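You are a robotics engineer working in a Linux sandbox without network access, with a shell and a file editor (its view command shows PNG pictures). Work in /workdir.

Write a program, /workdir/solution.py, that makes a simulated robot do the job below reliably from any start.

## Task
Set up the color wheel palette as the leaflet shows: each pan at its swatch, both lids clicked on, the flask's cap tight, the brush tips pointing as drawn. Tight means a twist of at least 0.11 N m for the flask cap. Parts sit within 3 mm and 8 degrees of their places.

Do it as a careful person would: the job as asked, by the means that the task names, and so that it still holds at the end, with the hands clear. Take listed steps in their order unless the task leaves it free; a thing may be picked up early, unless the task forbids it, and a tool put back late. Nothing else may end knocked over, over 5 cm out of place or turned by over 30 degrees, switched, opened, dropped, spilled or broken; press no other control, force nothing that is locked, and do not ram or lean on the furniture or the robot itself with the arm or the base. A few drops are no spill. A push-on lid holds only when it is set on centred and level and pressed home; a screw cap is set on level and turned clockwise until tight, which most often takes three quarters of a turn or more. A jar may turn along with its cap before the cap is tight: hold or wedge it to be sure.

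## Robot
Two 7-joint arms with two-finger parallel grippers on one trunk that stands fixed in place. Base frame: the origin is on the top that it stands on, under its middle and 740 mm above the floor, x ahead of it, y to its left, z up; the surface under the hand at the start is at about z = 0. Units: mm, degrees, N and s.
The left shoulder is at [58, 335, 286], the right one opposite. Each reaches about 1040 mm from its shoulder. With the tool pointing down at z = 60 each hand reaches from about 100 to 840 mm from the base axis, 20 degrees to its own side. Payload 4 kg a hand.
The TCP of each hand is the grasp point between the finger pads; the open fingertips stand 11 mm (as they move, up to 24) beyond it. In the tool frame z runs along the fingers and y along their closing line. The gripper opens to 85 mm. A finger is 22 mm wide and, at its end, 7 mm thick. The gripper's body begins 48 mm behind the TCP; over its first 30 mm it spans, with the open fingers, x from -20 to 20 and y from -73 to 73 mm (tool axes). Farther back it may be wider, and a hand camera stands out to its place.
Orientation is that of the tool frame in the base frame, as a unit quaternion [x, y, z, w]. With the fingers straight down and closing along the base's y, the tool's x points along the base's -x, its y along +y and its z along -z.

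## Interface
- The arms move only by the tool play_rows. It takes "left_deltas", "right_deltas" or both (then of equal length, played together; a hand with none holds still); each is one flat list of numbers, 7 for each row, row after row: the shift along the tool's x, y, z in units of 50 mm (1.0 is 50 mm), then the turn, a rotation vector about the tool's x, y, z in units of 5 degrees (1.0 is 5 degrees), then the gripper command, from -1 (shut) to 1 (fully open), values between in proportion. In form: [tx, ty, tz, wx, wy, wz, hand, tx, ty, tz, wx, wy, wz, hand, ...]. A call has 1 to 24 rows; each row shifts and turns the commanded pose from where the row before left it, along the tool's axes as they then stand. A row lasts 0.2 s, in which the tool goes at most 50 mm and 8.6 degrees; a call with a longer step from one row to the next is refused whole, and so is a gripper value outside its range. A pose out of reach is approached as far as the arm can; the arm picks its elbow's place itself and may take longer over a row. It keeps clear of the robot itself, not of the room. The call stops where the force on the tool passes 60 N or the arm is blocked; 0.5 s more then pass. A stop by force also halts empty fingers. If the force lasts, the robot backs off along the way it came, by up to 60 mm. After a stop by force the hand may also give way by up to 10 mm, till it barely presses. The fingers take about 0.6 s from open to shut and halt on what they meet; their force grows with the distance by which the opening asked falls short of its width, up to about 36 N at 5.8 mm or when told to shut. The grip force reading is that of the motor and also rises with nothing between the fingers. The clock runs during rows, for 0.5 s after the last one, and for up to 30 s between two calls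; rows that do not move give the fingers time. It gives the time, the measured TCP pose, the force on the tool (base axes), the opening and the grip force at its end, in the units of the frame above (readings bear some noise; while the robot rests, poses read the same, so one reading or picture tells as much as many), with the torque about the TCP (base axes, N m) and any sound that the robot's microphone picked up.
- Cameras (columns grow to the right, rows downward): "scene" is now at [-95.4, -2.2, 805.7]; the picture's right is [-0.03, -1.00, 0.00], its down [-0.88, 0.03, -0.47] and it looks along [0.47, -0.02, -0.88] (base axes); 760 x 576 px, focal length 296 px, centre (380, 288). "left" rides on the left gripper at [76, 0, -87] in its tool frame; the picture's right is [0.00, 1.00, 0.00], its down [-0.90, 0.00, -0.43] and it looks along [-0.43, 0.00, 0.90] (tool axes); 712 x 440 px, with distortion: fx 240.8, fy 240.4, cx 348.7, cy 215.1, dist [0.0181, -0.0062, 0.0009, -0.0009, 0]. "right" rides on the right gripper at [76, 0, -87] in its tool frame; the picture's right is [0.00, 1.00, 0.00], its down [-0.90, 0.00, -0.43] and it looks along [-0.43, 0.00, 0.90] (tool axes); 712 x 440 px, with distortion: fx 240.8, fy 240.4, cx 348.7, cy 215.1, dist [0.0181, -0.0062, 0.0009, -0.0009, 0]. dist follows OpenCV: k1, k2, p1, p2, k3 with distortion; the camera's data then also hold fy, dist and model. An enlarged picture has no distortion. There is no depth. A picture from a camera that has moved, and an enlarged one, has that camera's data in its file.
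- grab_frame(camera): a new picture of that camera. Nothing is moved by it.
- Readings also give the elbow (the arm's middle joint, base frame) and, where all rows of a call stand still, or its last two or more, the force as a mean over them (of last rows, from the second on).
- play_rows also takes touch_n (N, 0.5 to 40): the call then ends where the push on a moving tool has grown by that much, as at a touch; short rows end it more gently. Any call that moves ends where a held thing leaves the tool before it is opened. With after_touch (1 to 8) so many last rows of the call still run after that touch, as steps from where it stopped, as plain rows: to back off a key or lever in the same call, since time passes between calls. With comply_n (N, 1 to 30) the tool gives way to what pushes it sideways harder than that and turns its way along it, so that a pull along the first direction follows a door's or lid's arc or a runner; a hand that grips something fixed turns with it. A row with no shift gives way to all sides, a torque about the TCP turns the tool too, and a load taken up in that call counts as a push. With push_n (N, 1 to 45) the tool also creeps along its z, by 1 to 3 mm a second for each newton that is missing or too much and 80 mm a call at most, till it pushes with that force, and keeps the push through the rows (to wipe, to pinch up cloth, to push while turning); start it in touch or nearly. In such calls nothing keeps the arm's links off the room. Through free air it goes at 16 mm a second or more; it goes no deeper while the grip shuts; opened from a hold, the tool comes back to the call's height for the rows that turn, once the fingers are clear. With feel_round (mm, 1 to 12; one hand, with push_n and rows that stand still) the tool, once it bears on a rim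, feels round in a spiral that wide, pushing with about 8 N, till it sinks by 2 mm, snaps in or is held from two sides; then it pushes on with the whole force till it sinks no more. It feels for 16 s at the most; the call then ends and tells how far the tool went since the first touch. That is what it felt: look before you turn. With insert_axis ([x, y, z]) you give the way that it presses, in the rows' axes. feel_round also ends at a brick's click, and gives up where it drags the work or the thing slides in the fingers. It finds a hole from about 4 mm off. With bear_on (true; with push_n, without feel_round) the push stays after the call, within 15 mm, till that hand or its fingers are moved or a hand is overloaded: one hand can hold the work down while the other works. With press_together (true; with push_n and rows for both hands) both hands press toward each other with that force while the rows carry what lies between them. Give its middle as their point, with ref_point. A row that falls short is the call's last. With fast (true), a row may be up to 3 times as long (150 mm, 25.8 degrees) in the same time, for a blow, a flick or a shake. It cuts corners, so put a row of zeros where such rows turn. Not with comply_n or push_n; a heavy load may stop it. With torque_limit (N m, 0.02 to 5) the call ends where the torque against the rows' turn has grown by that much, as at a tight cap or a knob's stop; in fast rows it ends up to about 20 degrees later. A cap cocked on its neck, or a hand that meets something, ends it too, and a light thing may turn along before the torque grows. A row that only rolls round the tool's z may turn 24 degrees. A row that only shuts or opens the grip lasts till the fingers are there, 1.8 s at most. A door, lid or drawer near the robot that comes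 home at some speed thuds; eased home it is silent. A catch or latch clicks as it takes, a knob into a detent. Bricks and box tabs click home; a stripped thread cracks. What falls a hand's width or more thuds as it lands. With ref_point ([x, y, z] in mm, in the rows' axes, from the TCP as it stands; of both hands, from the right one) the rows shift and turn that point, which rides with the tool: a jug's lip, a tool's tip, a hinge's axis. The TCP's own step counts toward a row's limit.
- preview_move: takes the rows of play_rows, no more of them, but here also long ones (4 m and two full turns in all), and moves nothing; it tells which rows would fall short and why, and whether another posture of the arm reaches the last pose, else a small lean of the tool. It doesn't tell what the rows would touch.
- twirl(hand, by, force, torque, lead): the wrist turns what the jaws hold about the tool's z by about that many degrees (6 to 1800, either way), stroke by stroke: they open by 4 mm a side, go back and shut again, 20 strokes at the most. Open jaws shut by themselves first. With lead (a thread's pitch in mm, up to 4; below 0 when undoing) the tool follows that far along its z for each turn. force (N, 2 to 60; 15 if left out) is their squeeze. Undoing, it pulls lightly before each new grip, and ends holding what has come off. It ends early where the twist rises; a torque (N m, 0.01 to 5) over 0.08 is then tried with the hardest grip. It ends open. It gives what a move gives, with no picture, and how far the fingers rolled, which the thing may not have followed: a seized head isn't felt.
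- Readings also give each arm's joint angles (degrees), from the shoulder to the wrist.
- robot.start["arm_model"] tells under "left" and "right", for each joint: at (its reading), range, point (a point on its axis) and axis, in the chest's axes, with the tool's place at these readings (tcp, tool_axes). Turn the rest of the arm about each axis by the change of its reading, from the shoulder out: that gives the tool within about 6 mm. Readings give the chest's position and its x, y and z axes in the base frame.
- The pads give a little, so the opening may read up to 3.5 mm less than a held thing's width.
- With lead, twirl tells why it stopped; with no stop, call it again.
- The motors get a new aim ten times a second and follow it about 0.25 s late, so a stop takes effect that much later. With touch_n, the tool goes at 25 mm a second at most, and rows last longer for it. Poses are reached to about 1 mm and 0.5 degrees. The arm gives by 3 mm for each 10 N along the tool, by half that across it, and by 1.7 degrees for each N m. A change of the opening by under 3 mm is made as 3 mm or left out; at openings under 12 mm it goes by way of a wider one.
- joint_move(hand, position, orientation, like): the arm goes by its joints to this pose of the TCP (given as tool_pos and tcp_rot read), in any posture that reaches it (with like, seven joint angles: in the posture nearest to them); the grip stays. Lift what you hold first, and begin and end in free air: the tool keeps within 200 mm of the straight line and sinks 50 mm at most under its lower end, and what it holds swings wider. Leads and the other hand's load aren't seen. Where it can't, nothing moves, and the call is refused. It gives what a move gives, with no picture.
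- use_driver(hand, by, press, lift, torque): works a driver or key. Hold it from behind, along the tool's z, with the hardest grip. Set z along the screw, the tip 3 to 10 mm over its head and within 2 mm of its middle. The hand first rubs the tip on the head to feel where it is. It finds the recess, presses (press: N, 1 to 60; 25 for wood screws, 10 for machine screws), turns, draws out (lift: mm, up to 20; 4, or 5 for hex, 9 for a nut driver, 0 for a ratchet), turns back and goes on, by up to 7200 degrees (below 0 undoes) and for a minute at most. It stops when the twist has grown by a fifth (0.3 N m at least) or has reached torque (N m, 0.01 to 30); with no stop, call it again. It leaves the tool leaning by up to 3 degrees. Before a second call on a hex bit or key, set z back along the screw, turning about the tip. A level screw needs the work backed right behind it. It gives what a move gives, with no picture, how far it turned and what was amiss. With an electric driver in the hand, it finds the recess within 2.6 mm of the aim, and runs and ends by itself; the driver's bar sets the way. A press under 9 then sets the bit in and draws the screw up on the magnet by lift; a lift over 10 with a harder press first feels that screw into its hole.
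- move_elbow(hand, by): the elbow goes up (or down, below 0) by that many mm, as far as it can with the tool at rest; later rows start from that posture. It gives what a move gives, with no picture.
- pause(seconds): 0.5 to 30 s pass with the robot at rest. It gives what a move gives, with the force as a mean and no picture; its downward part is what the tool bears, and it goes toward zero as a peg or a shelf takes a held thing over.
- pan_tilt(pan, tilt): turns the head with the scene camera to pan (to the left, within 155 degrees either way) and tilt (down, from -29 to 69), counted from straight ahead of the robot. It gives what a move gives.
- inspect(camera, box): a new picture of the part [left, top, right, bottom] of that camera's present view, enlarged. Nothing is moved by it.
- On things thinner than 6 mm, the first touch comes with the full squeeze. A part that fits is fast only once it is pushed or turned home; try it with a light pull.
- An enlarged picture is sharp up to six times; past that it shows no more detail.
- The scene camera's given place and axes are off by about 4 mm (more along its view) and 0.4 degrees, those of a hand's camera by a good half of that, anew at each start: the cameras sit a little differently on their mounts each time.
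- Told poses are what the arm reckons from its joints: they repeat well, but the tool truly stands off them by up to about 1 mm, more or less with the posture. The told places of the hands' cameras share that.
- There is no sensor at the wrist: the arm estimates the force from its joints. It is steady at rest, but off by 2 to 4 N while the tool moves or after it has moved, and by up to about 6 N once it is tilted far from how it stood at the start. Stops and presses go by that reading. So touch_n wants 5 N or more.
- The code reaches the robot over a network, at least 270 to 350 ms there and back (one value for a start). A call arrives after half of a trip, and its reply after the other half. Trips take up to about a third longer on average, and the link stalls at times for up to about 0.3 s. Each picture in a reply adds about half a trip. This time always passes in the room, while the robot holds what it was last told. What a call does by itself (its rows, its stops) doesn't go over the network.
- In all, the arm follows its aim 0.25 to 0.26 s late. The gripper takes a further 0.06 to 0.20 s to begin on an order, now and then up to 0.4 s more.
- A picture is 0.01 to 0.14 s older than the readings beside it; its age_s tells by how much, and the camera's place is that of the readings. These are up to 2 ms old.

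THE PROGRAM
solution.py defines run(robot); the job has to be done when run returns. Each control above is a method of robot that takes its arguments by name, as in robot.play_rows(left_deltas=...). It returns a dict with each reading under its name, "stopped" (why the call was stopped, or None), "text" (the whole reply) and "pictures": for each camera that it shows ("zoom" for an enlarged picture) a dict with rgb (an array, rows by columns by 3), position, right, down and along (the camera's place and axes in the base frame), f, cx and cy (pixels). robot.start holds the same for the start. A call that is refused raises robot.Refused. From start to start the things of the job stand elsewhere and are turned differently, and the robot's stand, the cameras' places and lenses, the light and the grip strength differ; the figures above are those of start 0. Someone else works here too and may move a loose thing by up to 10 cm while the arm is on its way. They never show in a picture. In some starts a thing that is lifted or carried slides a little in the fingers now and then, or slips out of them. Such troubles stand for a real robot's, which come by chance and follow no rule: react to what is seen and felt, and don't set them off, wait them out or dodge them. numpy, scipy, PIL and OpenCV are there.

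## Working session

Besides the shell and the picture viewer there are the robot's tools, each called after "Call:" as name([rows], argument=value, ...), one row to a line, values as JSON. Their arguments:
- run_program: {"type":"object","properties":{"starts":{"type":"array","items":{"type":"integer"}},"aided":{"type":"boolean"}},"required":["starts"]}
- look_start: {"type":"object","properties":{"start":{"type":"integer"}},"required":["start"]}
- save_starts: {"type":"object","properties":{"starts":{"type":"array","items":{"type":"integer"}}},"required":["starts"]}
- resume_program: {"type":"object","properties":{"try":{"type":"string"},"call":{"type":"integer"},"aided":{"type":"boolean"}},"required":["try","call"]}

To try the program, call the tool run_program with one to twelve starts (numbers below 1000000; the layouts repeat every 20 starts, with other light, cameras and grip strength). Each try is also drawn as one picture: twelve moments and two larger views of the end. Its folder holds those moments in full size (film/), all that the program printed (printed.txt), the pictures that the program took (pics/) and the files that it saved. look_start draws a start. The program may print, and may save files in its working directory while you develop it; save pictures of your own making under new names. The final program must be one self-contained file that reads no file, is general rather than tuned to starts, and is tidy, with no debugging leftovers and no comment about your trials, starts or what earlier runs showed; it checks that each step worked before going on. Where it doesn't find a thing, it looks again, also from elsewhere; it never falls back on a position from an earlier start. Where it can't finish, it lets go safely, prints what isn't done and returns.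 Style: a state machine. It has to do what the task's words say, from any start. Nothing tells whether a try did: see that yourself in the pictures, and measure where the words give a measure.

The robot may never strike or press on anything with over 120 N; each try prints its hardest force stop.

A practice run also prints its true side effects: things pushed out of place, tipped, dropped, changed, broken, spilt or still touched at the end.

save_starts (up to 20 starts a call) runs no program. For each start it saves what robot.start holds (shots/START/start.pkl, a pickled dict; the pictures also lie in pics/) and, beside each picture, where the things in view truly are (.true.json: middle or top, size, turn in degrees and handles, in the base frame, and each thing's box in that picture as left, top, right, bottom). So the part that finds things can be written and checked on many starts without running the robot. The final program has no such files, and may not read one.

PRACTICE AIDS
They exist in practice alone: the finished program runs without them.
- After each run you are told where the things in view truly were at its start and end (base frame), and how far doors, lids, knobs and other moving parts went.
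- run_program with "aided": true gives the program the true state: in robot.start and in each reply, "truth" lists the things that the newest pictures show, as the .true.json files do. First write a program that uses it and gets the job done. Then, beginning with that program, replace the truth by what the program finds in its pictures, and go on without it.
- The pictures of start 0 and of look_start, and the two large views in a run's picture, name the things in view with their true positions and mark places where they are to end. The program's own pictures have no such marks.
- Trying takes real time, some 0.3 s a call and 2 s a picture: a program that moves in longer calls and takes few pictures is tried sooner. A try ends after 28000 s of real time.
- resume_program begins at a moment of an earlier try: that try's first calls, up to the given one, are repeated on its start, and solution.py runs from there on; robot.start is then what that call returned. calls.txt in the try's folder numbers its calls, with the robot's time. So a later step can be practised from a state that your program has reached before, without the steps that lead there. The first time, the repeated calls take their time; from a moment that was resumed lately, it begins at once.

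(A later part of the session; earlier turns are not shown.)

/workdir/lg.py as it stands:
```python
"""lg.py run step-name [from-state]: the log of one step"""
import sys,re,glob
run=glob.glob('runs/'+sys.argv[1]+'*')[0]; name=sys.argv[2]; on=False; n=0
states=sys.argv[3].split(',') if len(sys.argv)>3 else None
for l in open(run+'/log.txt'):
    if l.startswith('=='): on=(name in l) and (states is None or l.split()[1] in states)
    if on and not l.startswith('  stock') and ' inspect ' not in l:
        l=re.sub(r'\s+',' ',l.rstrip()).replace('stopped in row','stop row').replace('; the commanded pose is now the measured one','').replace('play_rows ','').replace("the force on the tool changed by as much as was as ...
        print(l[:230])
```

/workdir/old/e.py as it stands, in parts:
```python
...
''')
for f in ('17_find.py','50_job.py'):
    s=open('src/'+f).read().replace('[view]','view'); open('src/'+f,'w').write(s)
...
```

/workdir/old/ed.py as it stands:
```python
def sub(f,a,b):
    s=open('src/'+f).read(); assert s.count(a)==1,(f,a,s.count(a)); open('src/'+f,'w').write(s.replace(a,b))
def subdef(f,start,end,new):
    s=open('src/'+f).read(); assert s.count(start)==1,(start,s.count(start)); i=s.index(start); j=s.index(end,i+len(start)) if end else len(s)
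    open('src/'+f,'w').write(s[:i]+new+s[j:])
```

Call:
run_program(starts=[10,11,12,13,14,15,16,17,18,19,8], aided=true)

```text
start 10: the program crashed; ended at 440 s after 273 calls; force stops 0; side effects: none; picture: runs/017_start10/film.png
truly, at the start (base frame, mm): lemon whole pan middle [252.0, 197.0, 12.0], turned 4.0 degrees; ochre whole pan middle [190.0, 197.0, 12.0], turned 3.0 degrees; orange whole pan middle [376.0, 197.0, 12.0], turned -3.0 degrees; scarlet whole pan middle [376.0, 145.0, 12.0], turned -6.0 degrees; rose whole pan middle [327.0, 123.0, 12.0], turned 10.0 degrees; violet whole pan middle [243.0, 329.0, 6.0], turned -64.0 degrees; ultramarine whole pan middle [314.0, 197.0, 12.0], turned 0.0 degrees; turquoise whole pan middle [190.0, 145.0, 12.0], turned 5.0 degrees; sap green whole pan middle [252.0, 145.0, 12.0], turned 0.0 degrees; umber whole pan middle [168.0, 286.0, 10.0], turned 119.0 degrees; gray whole pan middle [376.0, 249.0, 12.0], turned 1.0 degrees; black whole pan middle [314.0, 249.0, 12.0], turned 2.0 degrees; dipper cup middle [208.0, -282.0, 18.0], turned -21.0 degrees; square water flask middle [348.0, -254.0, 33.0], turned -174.0 degrees; red travel brush middle [395.0, -303.0, 23.0], turned -157.0 degrees; green travel brush middle [435.0, -306.0, 23.0], turned -95.0 degrees
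truly, at the end (base frame, mm): lemon whole pan middle [378.0, -27.0, 29.0], turned 0.0 degrees; ochre whole pan middle [367.0, -71.0, 29.0], turned -30.0 degrees; orange whole pan middle [335.0, -103.0, 29.0], turned -60.0 degrees; scarlet whole pan middle [290.0, -115.0, 29.0], turned 90.0 degrees; rose whole pan middle [246.0, -104.0, 29.0], turned 60.0 degrees; violet whole pan middle [213.0, -70.0, 29.0], turned -150.0 degrees; ultramarine whole pan middle [203.0, -27.0, 29.0], turned 0.0 degrees; turquoise whole pan middle [214.0, 17.0, 29.0], turned -30.0 degrees; sap green whole pan middle [350.0, 164.0, 12.0], turned -2.0 degrees; umber whole pan middle [289.0, 60.0, 29.0], turned 90.0 degrees; gray whole pan middle [334.0, 49.0, 29.0], turned 60.0 degrees; black whole pan middle [366.0, 17.0, 29.0], turned 30.0 degrees; dipper cup middle [208.0, -282.0, 18.0], turned -21.0 degrees; dipper cup middle [151.0, -439.0, 12.0], turned 91.0 degrees; square water flask middle [348.0, -254.0, 33.0], turned -174.0 degrees; red travel brush middle [395.0, -303.0, 23.0], turned -157.0 degrees
rose pan, approach: the fingers cannot get at it
umber pan, approach: no hand can bring it to its place
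umber pan, approach: no hand can bring it to its place
Traceback (most recent call last):
  File "solution.py", line 1655, in run
    try: _run(_R(robot))
         ~~~~^^^^^^^^^^^
  File "solution.py", line 1574, in run
    Job(robot).run()
    ~~~~~~~~~~~~~~^^
  File "solution.py", line 1615, in g
    o = f(*a, **k)
  File "solution.py", line 1167, in run
    state = getattr(self, state.name.lower())()
  File "solution.py", line 1615, in g
    o = f(*a, **k)
  File "solution.py", line 1408, in grasp
    self.things.extend([near] * there)
                       ~~~~~~~^~~~~~~
TypeError: can't multiply sequence by non-int of type 'numpy.bool'

start 11: the program ran to its end; ended at 825 s after 444 calls; force stops 0; side effects: none; picture: runs/017_start11/film.png
truly, at the start (base frame, mm): lemon whole pan middle [302.0, 347.0, 12.0], turned 4.0 degrees; ochre whole pan middle [240.0, 347.0, 12.0], turned 3.0 degrees; orange whole pan middle [450.0, 336.0, 12.0], turned -141.0 degrees; scarlet whole pan middle [418.0, 287.0, 12.0], turned 108.0 degrees; rose whole pan middle [364.0, 295.0, 12.0], turned 0.0 degrees; violet whole pan middle [315.0, 424.0, 12.0], turned 17.0 degrees; ultramarine whole pan middle [364.0, 347.0, 12.0], turned 0.0 degrees; turquoise whole pan middle [240.0, 295.0, 12.0], turned 5.0 degrees; sap green whole pan middle [302.0, 295.0, 12.0], turned 0.0 degrees; umber whole pan middle [255.0, 440.0, 9.0], turned 133.0 degrees; gray whole pan middle [426.0, 399.0, 12.0], turned 1.0 degrees; black whole pan middle [364.0, 399.0, 12.0], turned 2.0 degrees; dipper cup middle [298.0, -289.0, 12.0], turned -85.0 degrees; dipper cup middle [158.0, -223.0, 12.0], turned 118.0 degrees; square water flask middle [398.0, -120.0, 33.0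], turned 168.0 degrees; red travel brush middle [445.0, -153.0, 23.0], turned -159.0 degrees
truly, at the end (base frame, mm): lemon whole pan middle [429.0, 123.0, 29.0], turned 0.0 degrees; ochre whole pan middle [417.0, 79.0, 29.0], turned -30.0 degrees; orange whole pan middle [384.0, 46.0, 29.0], turned -60.0 degrees; scarlet whole pan middle [341.0, 35.0, 29.0], turned 90.0 degrees; rose whole pan middle [297.0, 47.0, 29.0], turned 60.0 degrees; violet whole pan middle [264.0, 79.0, 29.0], turned 30.0 degrees; ultramarine whole pan middle [253.0, 123.0, 29.0], turned 0.0 degrees; turquoise whole pan middle [264.0, 167.0, 29.0], turned -30.0 degrees; sap green whole pan middle [297.0, 199.0, 29.0], turned -60.0 degrees; umber whole pan middle [341.0, 210.0, 29.0], turned 90.0 degrees; gray whole pan middle [384.0, 200.0, 29.0], turned 60.0 degrees; black whole pan middle [417.0, 167.0, 29.0], turned 30.0 degrees; dipper cup middle [339.0, 77.0, 35.0], turned -85.0 degrees; dipper cup middle [341.0, 169.0, 35.0], turned 82.0 degrees; square water flask middle [340.0, 123.0, 50.0], turned -180.0 degrees; red travel brush middle [329.0, -18.0, 35.0], turned 52.0 degrees
The palette is set up.

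start 12: the program ran to its end; ended at 814 s after 469 calls; force stops 0; side effects: none; picture: runs/017_start12/film.png
truly, at the start (base frame, mm): lemon whole pan middle [302.0, 247.0, 12.0], turned 4.0 degrees; ochre whole pan middle [240.0, 247.0, 12.0], turned 3.0 degrees; orange whole pan middle [426.0, 247.0, 12.0], turned -3.0 degrees; scarlet whole pan middle [426.0, 195.0, 12.0], turned -6.0 degrees; rose whole pan middle [364.0, 180.0, 12.0], turned 0.0 degrees; violet whole pan middle [293.0, 310.0, 12.0], turned 137.0 degrees; ultramarine whole pan middle [346.0, 257.0, 12.0], turned 90.0 degrees; turquoise whole pan middle [240.0, 195.0, 12.0], turned 5.0 degrees; sap green whole pan middle [302.0, 195.0, 12.0], turned 0.0 degrees; umber whole pan middle [240.0, 299.0, 12.0], turned 4.0 degrees; gray whole pan middle [426.0, 299.0, 12.0], turned 1.0 degrees; black whole pan middle [364.0, 299.0, 12.0], turned 2.0 degrees; dipper cup middle [156.0, -219.0, 12.0], turned 145.0 degrees; dipper cup middle [168.0, -360.0, 12.0], turned -64.0 degrees; square water flask middle [383.0, -220.0, 33.0], turned -87.0 degrees; red travel brush middle [445.0, -253.0, 23.0], turned -163.0 degrees
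truly, at the end (base frame, mm): lemon whole pan middle [429.0, 23.0, 29.0], turned 0.0 degrees; ochre whole pan middle [416.0, -22.0, 29.0], turned -30.0 degrees; orange whole pan middle [385.0, -54.0, 29.0], turned -60.0 degrees; scarlet whole pan middle [341.0, -65.0, 29.0], turned 90.0 degrees; rose whole pan middle [296.0, -54.0, 29.0], turned 60.0 degrees; violet whole pan middle [264.0, -20.0, 29.0], turned -150.0 degrees; ultramarine whole pan middle [252.0, 24.0, 29.0], turned -180.0 degrees; turquoise whole pan middle [264.0, 66.0, 29.0], turned -30.0 degrees; sap green whole pan middle [296.0, 99.0, 29.0], turned -60.0 degrees; umber whole pan middle [341.0, 111.0, 29.0], turned -90.0 degrees; gray whole pan middle [384.0, 100.0, 29.0], turned 60.0 degrees; black whole pan middle [417.0, 67.0, 29.0], turned 30.0 degrees; dipper cup middle [340.0, 69.0, 35.0], turned 146.0 degrees; dipper cup middle [340.0, -23.0, 35.0], turned -42.0 degrees; square water flask middle [341.0, 22.0, 50.0], turned -90.0 degrees; red travel brush middle [329.0, -118.0, 35.0], turned 44.0 degrees
The palette is set up.

start 13: the program crashed; ended at 136 s after 70 calls; force stops 0; side effects: none; picture: runs/017_start13/film.png
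truly, at the start (base frame, mm): lemon whole pan middle [302.0, 297.0, 12.0], turned 4.0 degrees; ochre whole pan middle [224.0, 295.0, 12.0], turned 103.0 degrees; orange whole pan middle [426.0, 297.0, 12.0], turned -3.0 degrees; scarlet whole pan middle [426.0, 245.0, 12.0], turned -6.0 degrees; rose whole pan middle [364.0, 245.0, 12.0], turned 0.0 degrees; violet whole pan middle [197.0, 428.0, 6.0], turned -118.0 degrees; ultramarine whole pan middle [364.0, 297.0, 12.0], turned 0.0 degrees; turquoise whole pan middle [240.0, 245.0, 12.0], turned 5.0 degrees; sap green whole pan middle [302.0, 245.0, 12.0], turned 0.0 degrees; umber whole pan middle [240.0, 349.0, 12.0], turned 4.0 degrees; gray whole pan middle [426.0, 349.0, 12.0], turned 1.0 degrees; black whole pan middle [370.0, 357.0, 12.0], turned 138.0 degrees; dipper cup middle [140.0, -164.0, 12.0], turned -91.0 degrees; dipper cup middle [246.0, -297.0, 18.0], turned 6.0 degrees; square water flask middle [383.0, -170.0, 33.0], turned -87.0 degrees; red travel brush middle [445.0, -203.0, 23.0], turned -158.0 degrees
truly, at the end (base frame, mm): lemon whole pan middle [302.0, 297.0, 12.0], turned 4.0 degrees; ochre whole pan middle [254.0, 291.0, 12.0], turned 102.0 degrees; orange whole pan middle [384.0, -4.0, 29.0], turned -60.0 degrees; scarlet whole pan middle [340.0, -16.0, 29.0], turned 90.0 degrees; rose whole pan middle [364.0, 245.0, 12.0], turned 0.0 degrees; violet whole pan middle [197.0, 428.0, 6.0], turned -118.0 degrees; ultramarine whole pan middle [364.0, 297.0, 12.0], turned 0.0 degrees; turquoise whole pan middle [240.0, 245.0, 12.0], turned 5.0 degrees; sap green whole pan middle [302.0, 245.0, 12.0], turned 0.0 degrees; umber whole pan middle [240.0, 349.0, 12.0], turned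 4.0 degrees; gray whole pan middle [426.0, 349.0, 12.0], turned 1.0 degrees; black whole pan middle [370.0, 357.0, 12.0], turned 138.0 degrees; dipper cup middle [140.0, -164.0, 12.0], turned -91.0 degrees; dipper cup middle [246.0, -297.0, 18.0], turned 6.0 degrees; square water flask middle [383.0, -170.0, 33.0], turned -87.0 degrees; red travel brush middle [445.0, -203.0, 23.0], turned -158.0 degrees
Traceback (most recent call last):
  File "solution.py", line 1655, in run
    try: _run(_R(robot))
         ~~~~^^^^^^^^^^^
  File "solution.py", line 1574, in run
    Job(robot).run()
    ~~~~~~~~~~~~~~^^
  File "solution.py", line 1615, in g
    o = f(*a, **k)
  File "solution.py", line 1167, in run
    state = getattr(self, state.name.lower())()
  File "solution.py", line 1615, in g
    o = f(*a, **k)
  File "solution.py", line 1408, in grasp
    self.things.extend([near] * there)
                       ~~~~~~~^~~~~~~
TypeError: can't multiply sequence by non-int of type 'numpy.bool'

start 14: the program ran to its end; ended at 860 s after 477 calls; force stops 0; side effects: none; picture: runs/017_start14/film.png
truly, at the start (base frame, mm): lemon whole pan middle [302.0, 347.0, 12.0], turned 4.0 degrees; ochre whole pan middle [240.0, 347.0, 12.0], turned 3.0 degrees; orange whole pan middle [451.0, 344.0, 12.0], turned 113.0 degrees; scarlet whole pan middle [426.0, 295.0, 12.0], turned -6.0 degrees; rose whole pan middle [364.0, 295.0, 12.0], turned 0.0 degrees; violet whole pan middle [286.0, 438.0, 10.0], turned -117.0 degrees; ultramarine whole pan middle [364.0, 347.0, 12.0], turned 0.0 degrees; turquoise whole pan middle [240.0, 295.0, 12.0], turned 5.0 degrees; sap green whole pan middle [314.0, 299.0, 12.0], turned -148.0 degrees; umber whole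 pan middle [220.0, 390.0, 12.0], turned 16.0 degrees; gray whole pan middle [458.0, 405.0, 12.0], turned 96.0 degrees; black whole pan middle [364.0, 399.0, 12.0], turned 2.0 degrees; dipper cup middle [167.0, -156.0, 12.0], turned -38.0 degrees; dipper cup middle [141.0, -265.0, 12.0], turned 13.0 degrees; square water flask middle [375.0, -108.0, 33.0], turned -64.0 degrees; red travel brush middle [445.0, -153.0, 23.0], turned -161.0 degrees
truly, at the end (base frame, mm): lemon whole pan middle [429.0, 123.0, 29.0], turned 0.0 degrees; ochre whole pan middle [417.0, 78.0, 29.0], turned -30.0 degrees; orange whole pan middle [384.0, 46.0, 29.0], turned 120.0 degrees; scarlet whole pan middle [340.0, 35.0, 29.0], turned 90.0 degrees; rose whole pan middle [296.0, 48.0, 29.0], turned 60.0 degrees; violet whole pan middle [264.0, 79.0, 29.0], turned 30.0 degrees; ultramarine whole pan middle [253.0, 123.0, 29.0], turned 0.0 degrees; turquoise whole pan middle [264.0, 167.0, 29.0], turned -31.0 degrees; sap green whole pan middle [296.0, 198.0, 29.0], turned 120.0 degrees; umber whole pan middle [341.0, 210.0, 29.0], turned -90.0 degrees; gray whole pan middle [384.0, 199.0, 29.0], turned 60.0 degrees; black whole pan middle [416.0, 168.0, 29.0], turned 30.0 degrees; square water flask middle [340.0, 123.0, 50.0], turned -88.0 degrees; red travel brush middle [329.0, -18.0, 35.0], turned 62.0 degrees; green travel brush middle [331.0, -48.0, 35.0], turned 23.0 degrees; dipper lid middle [340.0, 170.0, 45.0], turned 89.0 degrees
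The palette is set up.

start 15: the program crashed; ended at 76 s after 27 calls; force stops 0; side effects: none; picture: runs/017_start15/film.png
truly, at the start (base frame, mm): lemon whole pan middle [302.0, 347.0, 12.0], turned 4.0 degrees; ochre whole pan middle [240.0, 347.0, 12.0], turned 3.0 degrees; orange whole pan middle [426.0, 347.0, 12.0], turned -3.0 degrees; scarlet whole pan middle [449.0, 293.0, 12.0], turned -117.0 degrees; rose whole pan middle [364.0, 295.0, 12.0], turned 0.0 degrees; violet whole pan middle [302.0, 399.0, 12.0], turned -6.0 degrees; ultramarine whole pan middle [364.0, 347.0, 12.0], turned 0.0 degrees; turquoise whole pan middle [235.0, 306.0, 12.0], turned 35.0 degrees; sap green whole pan middle [302.0, 295.0, 12.0], turned 0.0 degrees; umber whole pan middle [240.0, 399.0, 12.0], turned 4.0 degrees; gray whole pan middle [426.0, 399.0, 12.0], turned 1.0 degrees; black whole pan middle [364.0, 399.0, 12.0], turned 2.0 degrees; dipper cup middle [278.0, -292.0, 12.0], turned 63.0 degrees; dipper cup middle [108.0, -200.0, 12.0], turned 87.0 degrees; square water flask middle [397.0, -117.0, 33.0], turned -22.0 degrees; red travel brush middle [445.0, -153.0, 23.0], turned -163.0 degrees
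truly, at the end (base frame, mm): lemon whole pan middle [302.0, 347.0, 12.0], turned 4.0 degrees; ochre whole pan middle [240.0, 347.0, 12.0], turned 3.0 degrees; orange whole pan middle [426.0, 347.0, 12.0], turned -3.0 degrees; scarlet whole pan middle [476.0, 349.0, 12.0], turned -119.0 degrees; rose whole pan middle [364.0, 295.0, 12.0], turned 0.0 degrees; violet whole pan middle [302.0, 399.0, 12.0], turned -6.0 degrees; ultramarine whole pan middle [364.0, 347.0, 12.0], turned 0.0 degrees; turquoise whole pan middle [235.0, 306.0, 12.0], turned 35.0 degrees; sap green whole pan middle [302.0, 295.0, 12.0], turned 0.0 degrees; umber whole pan middle [240.0, 399.0, 12.0], turned 4.0 degrees; gray whole pan middle [426.0, 399.0, 12.0], turned 1.0 degrees; black whole pan middle [364.0, 399.0, 12.0], turned 2.0 degrees; dipper cup middle [278.0, -292.0, 12.0], turned 63.0 degrees; dipper cup middle [108.0, -200.0, 12.0], turned 87.0 degrees; square water flask middle [397.0, -117.0, 33.0], turned -22.0 degrees; red travel brush middle [445.0, -153.0, 23.0], turned -163.0 degrees
Traceback (most recent call last):
  File "solution.py", line 1655, in run
    try: _run(_R(robot))
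         ~~~~^^^^^^^^^^^
  File "solution.py", line 1574, in run
    Job(robot).run()
    ~~~~~~~~~~~~~~^^
  File "solution.py", line 1615, in g
    o = f(*a, **k)
  File "solution.py", line 1167, in run
    state = getattr(self, state.name.lower())()
  File "solution.py", line 1615, in g
    o = f(*a, **k)
  File "solution.py", line 1408, in grasp
    self.things.extend([near] * there)
                       ~~~~~~~^~~~~~~
TypeError: can't multiply sequence by non-int of type 'numpy.bool'

start 16: the program ran to its end; ended at 1078 s after 589 calls; force stops 0; side effects: none; picture: runs/017_start16/film.png
truly, at the start (base frame, mm): lemon whole pan middle [302.0, 247.0, 12.0], turned 4.0 degrees; ochre whole pan middle [240.0, 247.0, 12.0], turned 3.0 degrees; orange whole pan middle [426.0, 247.0, 12.0], turned -3.0 degrees; scarlet whole pan middle [426.0, 195.0, 12.0], turned -6.0 degrees; rose whole pan middle [364.0, 195.0, 12.0], turned 0.0 degrees; violet whole pan middle [302.0, 299.0, 12.0], turned -6.0 degrees; ultramarine whole pan middle [364.0, 247.0, 12.0], turned 0.0 degrees; turquoise whole pan middle [230.0, 195.0, 12.0], turned 94.0 degrees; sap green whole pan middle [302.0, 195.0, 12.0], turned 0.0 degrees; umber whole pan middle [211.0, 306.0, 12.0], turned 26.0 degrees; gray whole pan middle [426.0, 299.0, 12.0], turned 1.0 degrees; black whole pan middle [364.0, 299.0, 12.0], turned 2.0 degrees; dipper cup middle [167.0, -255.0, 12.0], turned -108.0 degrees; dipper cup middle [225.0, -333.0, 18.0], turned 9.0 degrees; square water flask middle [383.0, -220.0, 33.0], turned -87.0 degrees; red travel brush middle [445.0, -253.0, 23.0], turned -163.0 degrees
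truly, at the end (base frame, mm): lemon whole pan middle [428.0, 23.0, 29.0], turned 0.0 degrees; ochre whole pan middle [416.0, -22.0, 29.0], turned -30.0 degrees; orange whole pan middle [385.0, -54.0, 29.0], turned -60.0 degrees; scarlet whole pan middle [340.0, -66.0, 29.0], turned 90.0 degrees; rose whole pan middle [296.0, -54.0, 29.0], turned 60.0 degrees; violet whole pan middle [264.0, -22.0, 29.0], turned 30.0 degrees; ultramarine whole pan middle [251.0, 22.0, 29.0], turned 0.0 degrees; turquoise whole pan middle [264.0, 68.0, 29.0], turned 150.0 degrees; sap green whole pan middle [296.0, 99.0, 29.0], turned -60.0 degrees; umber whole pan middle [340.0, 111.0, 29.0], turned 90.0 degrees; gray whole pan middle [384.0, 99.0, 29.0], turned 59.0 degrees; black whole pan middle [416.0, 67.0, 29.0], turned 30.0 degrees; dipper cup middle [340.0, 69.0, 35.0], turned -119.0 degrees; dipper cup middle [340.0, -23.0, 35.0], turned 11.0 degrees; square water flask middle [340.0, 23.0, 50.0], turned -89.0 degrees; red travel brush middle [329.0, -117.0, 35.0], turned -90.0 degrees
lemon pan, seat: it does not go into its seat
umber pan, seat: it has slid too far in the fingers
umber pan, seat: it does not go into its seat
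The palette is set up.

start 17: the program ran to its end; ended at 988 s after 577 calls; force stops 0; side effects: none; picture: runs/017_start17/film.png
truly, at the start (base frame, mm): lemon whole pan middle [302.0, 247.0, 12.0], turned 4.0 degrees; ochre whole pan middle [240.0, 247.0, 12.0], turned 3.0 degrees; orange whole pan middle [426.0, 247.0, 12.0], turned -3.0 degrees; scarlet whole pan middle [426.0, 195.0, 12.0], turned -6.0 degrees; rose whole pan middle [364.0, 195.0, 12.0], turned 0.0 degrees; violet whole pan middle [296.0, 337.0, 10.0], turned 142.0 degrees; ultramarine whole pan middle [364.0, 247.0, 12.0], turned 0.0 degrees; turquoise whole pan middle [240.0, 195.0, 12.0], turned 5.0 degrees; sap green whole pan middle [302.0, 195.0, 12.0], turned 0.0 degrees; umber whole pan middle [125.0, 241.0, 6.0], turned -85.0 degrees; gray whole pan middle [451.0, 290.0, 12.0], turned -80.0 degrees; black whole pan middle [364.0, 299.0, 12.0], turned 2.0 degrees; dipper cup middle [212.0, -222.0, 18.0], turned -179.0 degrees; dipper cup middle [236.0, -322.0, 18.0], turned -87.0 degrees; square water flask middle [383.0, -220.0, 33.0], turned -87.0 degrees; red travel brush middle [445.0, -253.0, 23.0], turned -157.0 degrees
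truly, at the end (base frame, mm): lemon whole pan middle [428.0, 23.0, 29.0], turned 0.0 degrees; ochre whole pan middle [417.0, -21.0, 29.0], turned -29.0 degrees; orange whole pan middle [384.0, -53.0, 29.0], turned -60.0 degrees; scarlet whole pan middle [339.0, -65.0, 29.0], turned 90.0 degrees; rose whole pan middle [295.0, -53.0, 29.0], turned 60.0 degrees; violet whole pan middle [264.0, -20.0, 29.0], turned -150.0 degrees; ultramarine whole pan middle [252.0, 23.0, 29.0], turned 0.0 degrees; turquoise whole pan middle [264.0, 67.0, 29.0], turned -30.0 degrees; sap green whole pan middle [295.0, 99.0, 29.0], turned -60.0 degrees; umber whole pan middle [340.0, 111.0, 29.0], turned -90.0 degrees; gray whole pan middle [384.0, 100.0, 29.0], turned -120.0 degrees; black whole pan middle [417.0, 67.0, 29.0], turned 30.0 degrees; dipper cup middle [340.0, 69.0, 35.0], turned 140.0 degrees; dipper cup middle [340.0, -23.0, 35.0], turned -95.0 degrees; square water flask middle [340.0, 24.0, 50.0], turned -89.0 degrees; red travel brush middle [329.0, -117.0, 35.0], turned -90.0 degrees
left cup, verify: it does not sit in its seat
right cup's lid, grasp: it is not where it was seen
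green brush, seat: it does not go into its seat
The palette is set up.

start 18: the program ran to its end; ended at 898 s after 479 calls; force stops 0; side effects: none; picture: runs/017_start18/film.png
truly, at the start (base frame, mm): lemon whole pan middle [282.0, 372.0, 12.0], turned -99.0 degrees; ochre whole pan middle [216.0, 337.0, 12.0], turned 13.0 degrees; orange whole pan middle [426.0, 347.0, 12.0], turned -3.0 degrees; scarlet whole pan middle [451.0, 297.0, 12.0], turned 126.0 degrees; rose whole pan middle [364.0, 295.0, 12.0], turned 0.0 degrees; violet whole pan middle [316.0, 525.0, 6.0], turned 135.0 degrees; ultramarine whole pan middle [364.0, 347.0, 12.0], turned 0.0 degrees; turquoise whole pan middle [240.0, 295.0, 12.0], turned 5.0 degrees; sap green whole pan middle [302.0, 295.0, 12.0], turned 0.0 degrees; umber whole pan middle [227.0, 389.0, 12.0], turned -32.0 degrees; gray whole pan middle [426.0, 399.0, 12.0], turned 1.0 degrees; black whole pan middle [364.0, 399.0, 12.0], turned 2.0 degrees; dipper cup middle [240.0, -120.0, 18.0], turned -90.0 degrees; dipper cup middle [157.0, -182.0, 12.0], turned 179.0 degrees; square water flask middle [383.0, -120.0, 33.0], turned -87.0 degrees; red travel brush middle [445.0, -153.0, 23.0], turned -160.0 degrees
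truly, at the end (base frame, mm): lemon whole pan middle [428.0, 123.0, 29.0], turned 180.0 degrees; ochre whole pan middle [416.0, 80.0, 29.0], turned -30.0 degrees; orange whole pan middle [384.0, 47.0, 29.0], turned -60.0 degrees; scarlet whole pan middle [340.0, 35.0, 29.0], turned 90.0 degrees; rose whole pan middle [297.0, 48.0, 29.0], turned 60.0 degrees; violet whole pan middle [264.0, 80.0, 29.0], turned -150.0 degrees; ultramarine whole pan middle [253.0, 123.0, 29.0], turned 0.0 degrees; turquoise whole pan middle [265.0, 167.0, 29.0], turned -30.0 degrees; sap green whole pan middle [296.0, 199.0, 29.0], turned -60.0 degrees; umber whole pan middle [339.0, 211.0, 29.0], turned -90.0 degrees; gray whole pan middle [384.0, 200.0, 29.0], turned 59.0 degrees; black whole pan middle [416.0, 168.0, 29.0], turned 30.0 degrees; dipper cup middle [340.0, 170.0, 35.0], turned -64.0 degrees; dipper cup middle [339.0, 77.0, 35.0], turned -174.0 degrees; square water flask middle [340.0, 123.0, 50.0], turned -90.0 degrees; red travel brush middle [328.0, -17.0, 35.0], turned 52.0 degrees
The palette is set up.

start 19: the program ran to its end; ended at 853 s after 475 calls; force stops 0; side effects: none; picture: runs/017_start19/film.png
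truly, at the start (base frame, mm): lemon whole pan middle [302.0, 347.0, 12.0], turned 4.0 degrees; ochre whole pan middle [254.0, 338.0, 12.0], turned 95.0 degrees; orange whole pan middle [426.0, 358.0, 12.0], turned -149.0 degrees; scarlet whole pan middle [426.0, 295.0, 12.0], turned -6.0 degrees; rose whole pan middle [364.0, 295.0, 12.0], turned 0.0 degrees; violet whole pan middle [321.0, 415.0, 12.0], turned 87.0 degrees; ultramarine whole pan middle [364.0, 347.0, 12.0], turned 0.0 degrees; turquoise whole pan middle [218.0, 317.0, 12.0], turned -93.0 degrees; sap green whole pan middle [302.0, 295.0, 12.0], turned 0.0 degrees; umber whole pan middle [252.0, 422.0, 12.0], turned 87.0 degrees; gray whole pan middle [426.0, 399.0, 12.0], turned 1.0 degrees; black whole pan middle [364.0, 399.0, 12.0], turned 2.0 degrees; dipper cup middle [125.0, -131.0, 12.0], turned 97.0 degrees; dipper cup middle [208.0, -258.0, 16.0], turned -153.0 degrees; square water flask middle [383.0, -120.0, 33.0], turned -87.0 degrees; red travel brush middle [445.0, -153.0, 23.0], turned -163.0 degrees
truly, at the end (base frame, mm): lemon whole pan middle [429.0, 124.0, 29.0], turned 0.0 degrees; ochre whole pan middle [417.0, 79.0, 29.0], turned 151.0 degrees; orange whole pan middle [385.0, 47.0, 29.0], turned -60.0 degrees; scarlet whole pan middle [340.0, 35.0, 29.0], turned 90.0 degrees; rose whole pan middle [296.0, 48.0, 29.0], turned 60.0 degrees; violet whole pan middle [264.0, 80.0, 29.0], turned 30.0 degrees; ultramarine whole pan middle [253.0, 123.0, 29.0], turned 0.0 degrees; turquoise whole pan middle [264.0, 168.0, 29.0], turned -30.0 degrees; sap green whole pan middle [296.0, 199.0, 29.0], turned -60.0 degrees; umber whole pan middle [340.0, 211.0, 29.0], turned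 91.0 degrees; gray whole pan middle [384.0, 200.0, 29.0], turned 60.0 degrees; black whole pan middle [417.0, 167.0, 29.0], turned 30.0 degrees; square water flask middle [340.0, 123.0, 50.0], turned -89.0 degrees; red travel brush middle [329.0, -18.0, 35.0], turned 46.0 degrees; green travel brush middle [330.0, -47.0, 35.0], turned -90.0 degrees; dipper lid middle [340.0, 169.0, 45.0], turned -120.0 degrees
The palette is set up.

start 8: the program ran to its end; ended at 885 s after 476 calls; force stops 0; side effects: none; picture: runs/017_start8/film.png
truly, at the start (base frame, mm): lemon whole pan middle [302.0, 147.0, 12.0], turned 4.0 degrees; ochre whole pan middle [235.0, 168.0, 12.0], turned -175.0 degrees; orange whole pan middle [412.0, 161.0, 12.0], turned 20.0 degrees; scarlet whole pan middle [426.0, 95.0, 12.0], turned -6.0 degrees; rose whole pan middle [364.0, 95.0, 12.0], turned 0.0 degrees; violet whole pan middle [328.0, 273.0, 6.0], turned -109.0 degrees; ultramarine whole pan middle [364.0, 147.0, 12.0], turned 0.0 degrees; turquoise whole pan middle [240.0, 95.0, 12.0], turned 5.0 degrees; sap green whole pan middle [302.0, 95.0, 12.0], turned 0.0 degrees; umber whole pan middle [232.0, 289.0, 6.0], turned 47.0 degrees; gray whole pan middle [426.0, 199.0, 12.0], turned 1.0 degrees; black whole pan middle [364.0, 199.0, 12.0], turned 2.0 degrees; dipper cup middle [181.0, -313.0, 12.0], turned -48.0 degrees; square water flask middle [383.0, -320.0, 33.0], turned -87.0 degrees; red travel brush middle [445.0, -353.0, 23.0], turned -155.0 degrees; green travel brush middle [485.0, -356.0, 23.0], turned -95.0 degrees
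truly, at the end (base frame, mm): lemon whole pan middle [428.0, -76.0, 29.0], turned 0.0 degrees; ochre whole pan middle [417.0, -121.0, 29.0], turned 149.0 degrees; orange whole pan middle [384.0, -152.0, 29.0], turned -60.0 degrees; scarlet whole pan middle [340.0, -165.0, 29.0], turned 89.0 degrees; rose whole pan middle [296.0, -153.0, 29.0], turned 60.0 degrees; violet whole pan middle [264.0, -121.0, 29.0], turned -150.0 degrees; ultramarine whole pan middle [252.0, -77.0, 29.0], turned 0.0 degrees; turquoise whole pan middle [264.0, -33.0, 29.0], turned -30.0 degrees; sap green whole pan middle [296.0, -1.0, 29.0], turned -60.0 degrees; umber whole pan middle [341.0, 12.0, 29.0], turned 90.0 degrees; gray whole pan middle [384.0, -1.0, 29.0], turned 60.0 degrees; black whole pan middle [416.0, -33.0, 29.0], turned 30.0 degrees; dipper cup middle [340.0, -30.0, 35.0], turned -35.0 degrees; dipper cup middle [340.0, -123.0, 35.0], turned 177.0 degrees; square water flask middle [340.0, -77.0, 50.0], turned -88.0 degrees; red travel brush middle [329.0, -217.0, 35.0], turned -90.0 degrees
The palette is set up.
```

```bash
cd /workdir; python - <<'E'
from ed import *
sub('50_job.py','''            self.things.extend([near] * there)
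''','''            self.things += [near] if there else []
''')
E
python lg.py 017_start10 "rose" 2>/dev/null| grep -v "wheel" | grep -v "^ #"| cut -c1-200 | head -8; grep -m3 stock runs/017_start10/log.txt | cut -c1-700; python lg.py 017_start10 "umber" 2>/dev/null| grep -v "wheel" | cut -c1-200 | head -50; grep -B1 -A3 "APPROACH umber" runs/017_start10/log.txt | cut -c1-300 | head -20
```

```text
== APPROACH rose pan (real 166 cpu 19)
!! SETBACK APPROACH the fingers cannot get at it
== RECOVER rose pan (real 166 cpu 19)
== SEARCH rose pan (real 167 cpu 19)
== CHOOSE rose pan (real 172 cpu 21)
== APPROACH rose pan (real 172 cpu 21)
 plan left thing [325.97 123.29 4.02] yaw 9.9 tilt 0.0 agr 1.00 odd 0.04 vs rose whole [-1. 0.3 -2.5] lean 20 w 32/40 spin 50 h 50 q [ -47. 54. -102. 134. 58. 53. -7.]
 plan left thing [325.97 123.29 4.02] yaw 9.9 tilt 0.0 agr 1.00 odd 0.06 vs rose whole [-1. 0.3 -2.5] lean 20 w 32/40 spin 50 h 50 q [ -47. 54. -102. 134. 58. 53. -7.]
  stock 19 rose[335 121  9]1.0 ultr[321 195  9]1.0 oran[384 195  9]1.0 red [ 402 -287  22]1.0 umbe[174 283  9]0.9 blac[321 247  9]0.9 flas[ 357 -257  28]0.9 sap [260 143  8]0.9 scar[384 143  9]0.9 ochr[197 195  9]0.9 turq[197 143  9]0.9 gree[ 443 -288  21]0.9 lid[ 296 -284  7]0.9 viol[248 325  8]0.8 gray[384 247  9]0.8 lid[ 241 -378  9]0.8 lemo[259 195  9]0.8 cup[ 215 -285  14]0.8 cap[ 363 -368  8]0.9
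  stock 19 oran[376 197 11]1.0 scar[376 144 10]1.0 gray[376 249 10]1.0 rose[327 122 11]1.0 ultr[314 197 10]1.0 blac[314 249  9]1.0
  stock 18 oran[375 196 11]1.0 blac[313 249 10]1.0 ultr[313 197 11]1.0 gray[375 249 10]1.0 rose[326 122 11]0.9
== APPROACH umber pan (real 214 cpu 24)
!! SETBACK APPROACH no hand can bring it to its place
== RECOVER umber pan (real 214 cpu 24)
 #235 l n3 p[333.5, 49.8, 163.8] F[0.0, -0.2, -2.0] w26.8 t372
 #236 l n1 p[333.5, 49.3, 164.1] F[0.6, -0.3, -1.6] w85.2 t374
== SEARCH umber pan (real 215 cpu 24)
 #237 joint_move l n0 p[300.3, 250.3, 220.0] F[1.4, 0.3, -0.8] w85.2 t389
== CHOOSE umber pan (real 222 cpu 25)
== APPROACH umber pan (real 222 cpu 25)
!! SETBACK APPROACH no hand can bring it to its place
== RECOVER umber pan (real 222 cpu 25)
== SEARCH umber pan (real 222 cpu 25)
 #242 joint_move l n0 p[224.8, 349.9, 219.8] F[0.7, -1.8, -0.5] w85.2 t395
== CHOOSE umber pan (real 225 cpu 25)
== APPROACH umber pan (real 225 cpu 25)
 plan left thing [168.48 285.65 6.05] yaw 117.1 tilt 0.0 agr 0.91 odd 0.02 vs umber whol [ 0.5 -0.3 1.6] lean 30 w 20/34 spin -27 h 50 q [ 3. 40. -70. 120. 30. 80. 150.]
 #247 joint_move l n0 p[207.6, 208.9, 164.2] F[-1.4, 3.0, -0.9] w85.2 t401
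 plan left thing [168.48 285.65 6.05] yaw 117.1 tilt 0.0 agr 1.00 odd 0.00 vs umber whol [ 0.5 -0.3 1.6] lean 30 w 20/34 spin -27 h 50 q [ 3. 40. -70. 120. 30. 80. 150.]
== GRASP umber pan (real 228 cpu 26)
 #249 l n6 p[178.3, 264.4, 55.8] F[-2.6, 2.2, 0.5] w33.5 t404
 near [167.64 285.99 3.77] yaw 119.6 tilt 0.0 agr 0.90 odd 0.02 moved [-0.8 0.3 -2.3] 2.6 vs umber whol [-0.4 -0. -0.7]
 #251 l n1 p[177.2, 271.3, 43.8] F[-0.8, 0.2, 0.3] w33.5 t406
 #252 l n5 {'touch_n': 7.0} p[173.0, 276.8, 30.9] F[-0.6, -0.6, 0.3] w33.5 t408 stop row 5 (left hand): TOUCH
 #253 l n1 p[173.8, 274.6, 33.2] F[0.1, 0.6, -0.6] w33.5 t409
 #254 l n1 p[173.7, 274.8, 33.4] F[-0.4, 0.7, -0.4] w20.5 t411
== CARRY umber pan (real 231 cpu 26)
 #255 l n4 p[173.3, 275.5, 79.3] F[-1.4, 1.0, -2.2] w20.5 t412
 #256 l n11 p[289.5, 47.4, 79.8] F[-1.2, 1.9, -1.2] w20.5 t415
== SEAT umber pan (real 234 cpu 26)
 held [-4.02 0.29 32.42] dr [ 0.2 -0.1 -0.2] d [-0.14 0.29 0.4 ] agr 0.90
 off seat [-0.65 -0.37 26.86] r[-0.1 -0.1 0.3]
 #258 l n1 p[288.3, 47.6, 65.5] F[-1.6, 0.4, -0.7] w20.5 t417
 #259 l n3 p[290.5, 49.0, 61.5] F[-2.1, 0.9, -1.0] w20.5 t418
 held [-4.18 0.25 32.39] dr [ 0. -0.5 0. ] d [-0.15 -0.05 -0.03] agr 0.92
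 off seat [ 0.59 -1.31 8.33] r[-0.3 0.7 -0. ]
 #261 l n1 p[288.8, 47.9, 65.8] F[-1.1, 1.1, -1.8] w20.5 t420
 #262 l n3 p[289.1, 47.9, 61.2] F[-2.4, 1.0, -0.4] w20.5 t421
 held [-4.48 0.18 32.49] dr [ 0.1 -0.5 -0. ] d [-0.3 -0.07 0.1 ] agr 1.00
 off seat [-0.36 0.06 7.89] r[-0.2 0.7 -0.1]
 #264 l n10 {'touch_n': 7.0} p[289.1, 47.3, 54.1] F[-2.2, 0.9, 2.0] w20.0 t424 stop row 9 (left hand): TOUCH
 down [-0.65 0.02 0.93] r[-0.3 0.1 -0.1]
 down [-0.65 0.02 0.93] r[-0.3 0.1 -0.1]
== RELEASE umber pan (real 239 cpu 26)
 #265 l n1 p[289.1, 48.1, 53.8] F[-2.2, 1.1, 1.1] w26.8 t426
== VERIFY umber pan (real 240 cpu 26)
 #266 l n1 p[290.1, 48.4, 68.6] F[-1.4, 1.3, -1.5] w26.8 t427
 sits umber pan True [-0.81 0.57 -0.71] yaw 0.0 tilt 0.1 agr 0.99 unlike 0.00
== CHOOSE umber pan (real 241 cpu 26)
== CHOOSE gray pan (real 214 cpu 24)
== APPROACH umber pan (real 214 cpu 24)
!! SETBACK APPROACH no hand can bring it to its place
== RECOVER umber pan (real 214 cpu 24)
   #235 play_rows l n3  p[333.5, 49.8, 163.8] F[0.0, -0.2, -2.0] w26.8 t372 
--
== CHOOSE umber pan (real 222 cpu 25)
== APPROACH umber pan (real 222 cpu 25)
!! SETBACK APPROACH no hand can bring it to its place
== RECOVER umber pan (real 222 cpu 25)
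== SEARCH umber pan (real 222 cpu 25)
--
== CHOOSE umber pan (real 225 cpu 25)
== APPROACH umber pan (real 225 cpu 25)
  plan left thing [168.48 285.65   6.05] yaw 117.1 tilt 0.0 agr 0.91 odd 0.02 vs umber whol [ 0.5 -0.3  1.6] lean 30 w 20/34 spin -27 h 50 q [  3.  40. -70. 120.  30.  80. 150.]
   #247 joint_move l n0  p[207.6, 208.9, 164.2] F[-1.4, 3.0, -0.9] w85.2 t401 
   #248 inspect left [220, 98, 476, 256]Traceback (most recent call last):
  File "<stdin>", line 1, in <module>
ModuleNotFoundError: No module named 'ed'
```

```bash
cd /workdir; python lg.py 017_start16 "lemon" 2>/dev/null| grep -v "wheel" | cut -c1-170 | head -75
```

```text
== APPROACH lemon pan (real 104 cpu 14)
 plan left thing [303.17 247.2 5.24] yaw 4.0 tilt 0.0 agr 1.00 odd 0.02 vs lemon whol [ 1.2 0.2 -1.3] lean -0 w 20/34 spin -4 h 50 q [-45. 30. -85. 130. 37. 54. -68.]
 #82 l n3 p[424.3, -25.7, 162.3] F[0.2, 1.3, 0.1] w26.6 t140
 #83 l n1 p[424.4, -25.8, 161.6] F[0.0, 1.3, 0.9] w85.3 t142
 #84 joint_move l n0 p[303.0, 247.1, 163.9] F[1.2, 0.5, 0.0] w85.3 t146
 plan left thing [303.16 246.95 5.25] yaw 4.0 tilt 0.0 agr 1.00 odd 0.03 vs lemon whol [ 1.2 -0.1 -1.3] lean -0 w 20/34 spin -4 h 50 q [-45. 30. -85. 130. 37. 54. -68.]
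== GRASP lemon pan (real 108 cpu 15)
 #86 l n5 p[303.6, 248.3, 54.5] F[-0.9, -0.1, -0.2] w33.8 t149
 near [302.68 247.12 5.36] yaw 3.9 tilt 0.0 agr 1.00 odd 0.07 moved [-0.5 0.2 0.1] 0.1 vs lemon whol [ 0.7 0.1 -1.1]
 #88 l n1 p[302.2, 246.8, 44.6] F[0.7, 0.3, 1.3] w33.8 t150
 #89 l n4 {'touch_n': 7.0} p[302.2, 247.2, 29.9] F[0.4, 1.1, 0.8] w33.8 t152
 #90 l n1 p[303.2, 247.4, 34.1] F[-0.1, 0.6, -0.6] w33.8 t153
 #91 l n1 p[303.2, 247.2, 33.9] F[-0.1, 0.5, -0.4] w20.2 t155
== CARRY lemon pan (real 111 cpu 15)
 #92 l n4 p[302.9, 246.9, 77.7] F[-0.1, 1.3, 0.2] w20.2 t156
 #93 l n11 p[428.5, 23.9, 76.0] F[0.7, 1.3, -0.8] w19.4 t160
== SEAT lemon pan (real 113 cpu 15)
 held [-1.62 -0.28 25.67] dr [-0.1 -0.3 0.4] d [-1.04 -0.28 -2.87] agr 1.00
 off seat [-2.02 1.21 27.83] r[ 0.5 0.2 -0.1]
 #95 l n1 p[430.0, 23.4, 58.5] F[-0.5, 0.3, 1.3] w19.4 t161
 #96 l n2 p[430.7, 22.2, 55.8] F[-0.7, -0.4, 1.1] w19.4 t162
 held [-1.36 -0.64 25.36] dr [ 0. 0.4 -0.2] d [ 0.27 -0.36 -0.31] agr 1.00
 off seat [ 0.66 -0.31 7.7 ] r[ 0.3 -0.2 0. ]
 #98 l n10 {'touch_n': 7.0} p[430.5, 22.2, 52.1] F[-0.9, -0.4, 0.7] w19.4 t165 stop row 5 (left hand): TOUCH
 down [ 0.21 -0.31 4.01] r[0.3 0.3 0. ]
 #99 l n6 {'touch_n': 9.0} p[430.1, 23.3, 52.3] F[-0.9, 0.0, 1.8] w19.4 t167 stop row 6 (left hand): TOUCH
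 down [-0.19 0.79 4.21] r[0.3 0.3 0. ]
 #100 l n1 p[430.1, 23.0, 55.2] F[0.0, 0.1, -0.6] w19.4 t168
 held [-0.59 -0.39 25.35] dr [ 0. 0.3 -0.1] d [ 0.77 0.25 -0.01] agr 1.00
 off seat [0.28 0.32 7.16] r[ 0.3 -0. 0.1]
 #102 l n10 {'touch_n': 7.0} p[430.5, 22.6, 52.2] F[-0.5, -0.1, 0.0] w19.4 t171 stop row 7 (left hand): TOUCH
 down [ 0.69 -0.28 4.16] r[-0.1 -0. -0.4]
 #103 l n6 {'touch_n': 9.0} p[430.5, 22.4, 52.2] F[0.0, -0.2, 0.8] w19.4 t173 stop row 5 (left hand): TOUCH
 down [ 0.69 -0.48 4.16] r[-0.1 -0. -0.4]
 #104 l n1 p[430.2, 22.7, 55.6] F[-0.2, 0.1, -0.5] w19.4 t174
 held [-0.82 -0.44 25.42] dr [-0. 0.1 -0. ] d [-0.23 -0.04 0.07] agr 1.00
 off seat [ 0.33 -0.22 7.65] r[-0.1 -0.2 -0.4]
 #106 l n10 {'touch_n': 7.0} p[429.8, 22.6, 52.2] F[0.3, 0.2, 0.9] w19.4 t176 stop row 7 (left hand): TOUCH
 down [-0.13 -0.33 4.25] r[-0.1 -0.1 0.2]
 #107 l n6 {'touch_n': 9.0} p[430.0, 22.6, 52.2] F[0.7, 0.5, 0.9] w19.4 t178 stop row 5 (left hand): TOUCH
 down [ 0.07 -0.33 4.25] r[-0.1 -0.1 0.2]
 #108 l n1 p[430.0, 22.6, 55.4] F[0.3, 0.4, -0.2] w19.4 t179
 held [-1.08 -0.22 25.23] dr [-0. -0.2 0. ] d [-0.26 0.22 -0.19] agr 1.00
 off seat [-0.13 -0.37 7.41] r[-0.2 0. 0.2]
 #110 l n10 {'touch_n': 7.0} p[429.9, 23.2, 52.4] F[0.2, 1.0, 2.3] w19.4 t182 stop row 6 (left hand): TOUCH
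 down [-0.28 0.43 4.42] r[0.3 0.1 0.1]
 #111 l n6 {'touch_n': 9.0} p[429.8, 23.3, 52.4] F[-0.6, 0.6, 2.6] w19.4 t184 stop row 5 (left hand): TOUCH
 down [-0.38 0.53 4.42] r[0.3 0.1 0.1]
 #112 l n1 p[429.8, 23.3, 55.6] F[-0.1, 0.4, 0.4] w19.4 t185
 held [-0.53 -0.21 25.25] dr [ 0. 0.2 -0.1] d [0.55 0.01 0.02] agr 1.00
 off seat [0.09 0.44 7.42] r[ 0.3 -0. 0.2]
 #114 l n10 {'touch_n': 7.0} p[430.4, 22.9, 52.3] F[0.8, 0.3, 0.7] w19.4 t188 stop row 6 (left hand): TOUCH
 down [ 0.69 -0.16 4.12] r[-0.1 -0. -0.3]
 #115 l n6 {'touch_n': 9.0} p[430.4, 22.7, 52.3] F[0.9, 0.4, 0.5] w19.4 t190 stop row 5 (left hand): TOUCH
 down [ 0.69 -0.36 4.12] r[-0.1 -0. -0.3]
 #116 l n1 p[429.8, 22.4, 55.9] F[0.1, 0.4, -1.7] w19.4 t191
 held [-0.71 -0.6 25.23] dr [-0. 0. 0.] d [-0.18 -0.39 -0.02] agr 1.00
 off seat [ 0.01 -0.19 8.08] r[-0.2 -0.1 -0.3]
 #118 l n10 {'touch_n': 7.0} p[430.0, 23.2, 52.1] F[0.1, 1.0, 0.2] w19.4 t193 stop row 6 (left hand): TOUCH
 down [0.21 0.6 4.28] r[-0.2 -0.1 0.2]
 #119 l n6 {'touch_n': 9.0} p[430.1, 23.3, 52.1] F[0.3, 1.3, 0.2] w19.4 t195 stop row 5 (left hand): TOUCH
 down [0.31 0.75 4.28] r[-0. -0.1 0.2]
 #120 l n1 p[430.5, 22.8, 55.4] F[-0.2, 1.0, -1.0] w19.4 t196
 held [-1.22 -0.23 25.05] dr [-0. -0.1 -0.1] d [-0.51 0.36 -0.18] agr 1.00
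 off seat [ 0.17 -0.13 7.57] r[-0.2 0.1 0.3]
 #122 l n10 {'touch_n': 7.0} p[429.8, 23.1, 52.4] F[0.0, 0.7, -0.5] w19.4 t199 stop row 7 (left hand): TOUCH
 down [-0.48 0.33 4.57] r[ 0.2 -0. 0. ]
 #123 l n6 {'touch_n': 9.0} p[429.8, 23.1, 52.4] F[-0.2, 1.2, 0.7] w19.4 t201 stop row 5 (left hand): TOUCH
 down [-0.48 0.33 4.57] r[ 0.2 -0. 0. ]
 #124 l n1 p[429.6, 23.3, 55.5] F[0.6, 0.5, -1.2] w19.4 t202
 held [-0.7 -0.14 25.29] dr [-0. 0.1 0. ] d [0.52 0.09 0.24] agr 1.00
 off seat [-0.07 0.48 7.71] r[ 0.1 -0.2 0. ]
 #126 l n10 {'touch_n': 7.0} p[430.1, 22.3, 52.3] F[0.0, 1.3, 0.5] w19.4 t204 stop row 6 (left hand): TOUCH
 down [ 0.43 -0.52 4.51] r[ 0.1 -0.2 0. ]
 #127 l n6 {'touch_n': 9.0} p[430.2, 22.3, 52.3] F[-0.2, 0.8, -0.3] w19.4 t206 stop row 6 (left hand): TOUCH
```

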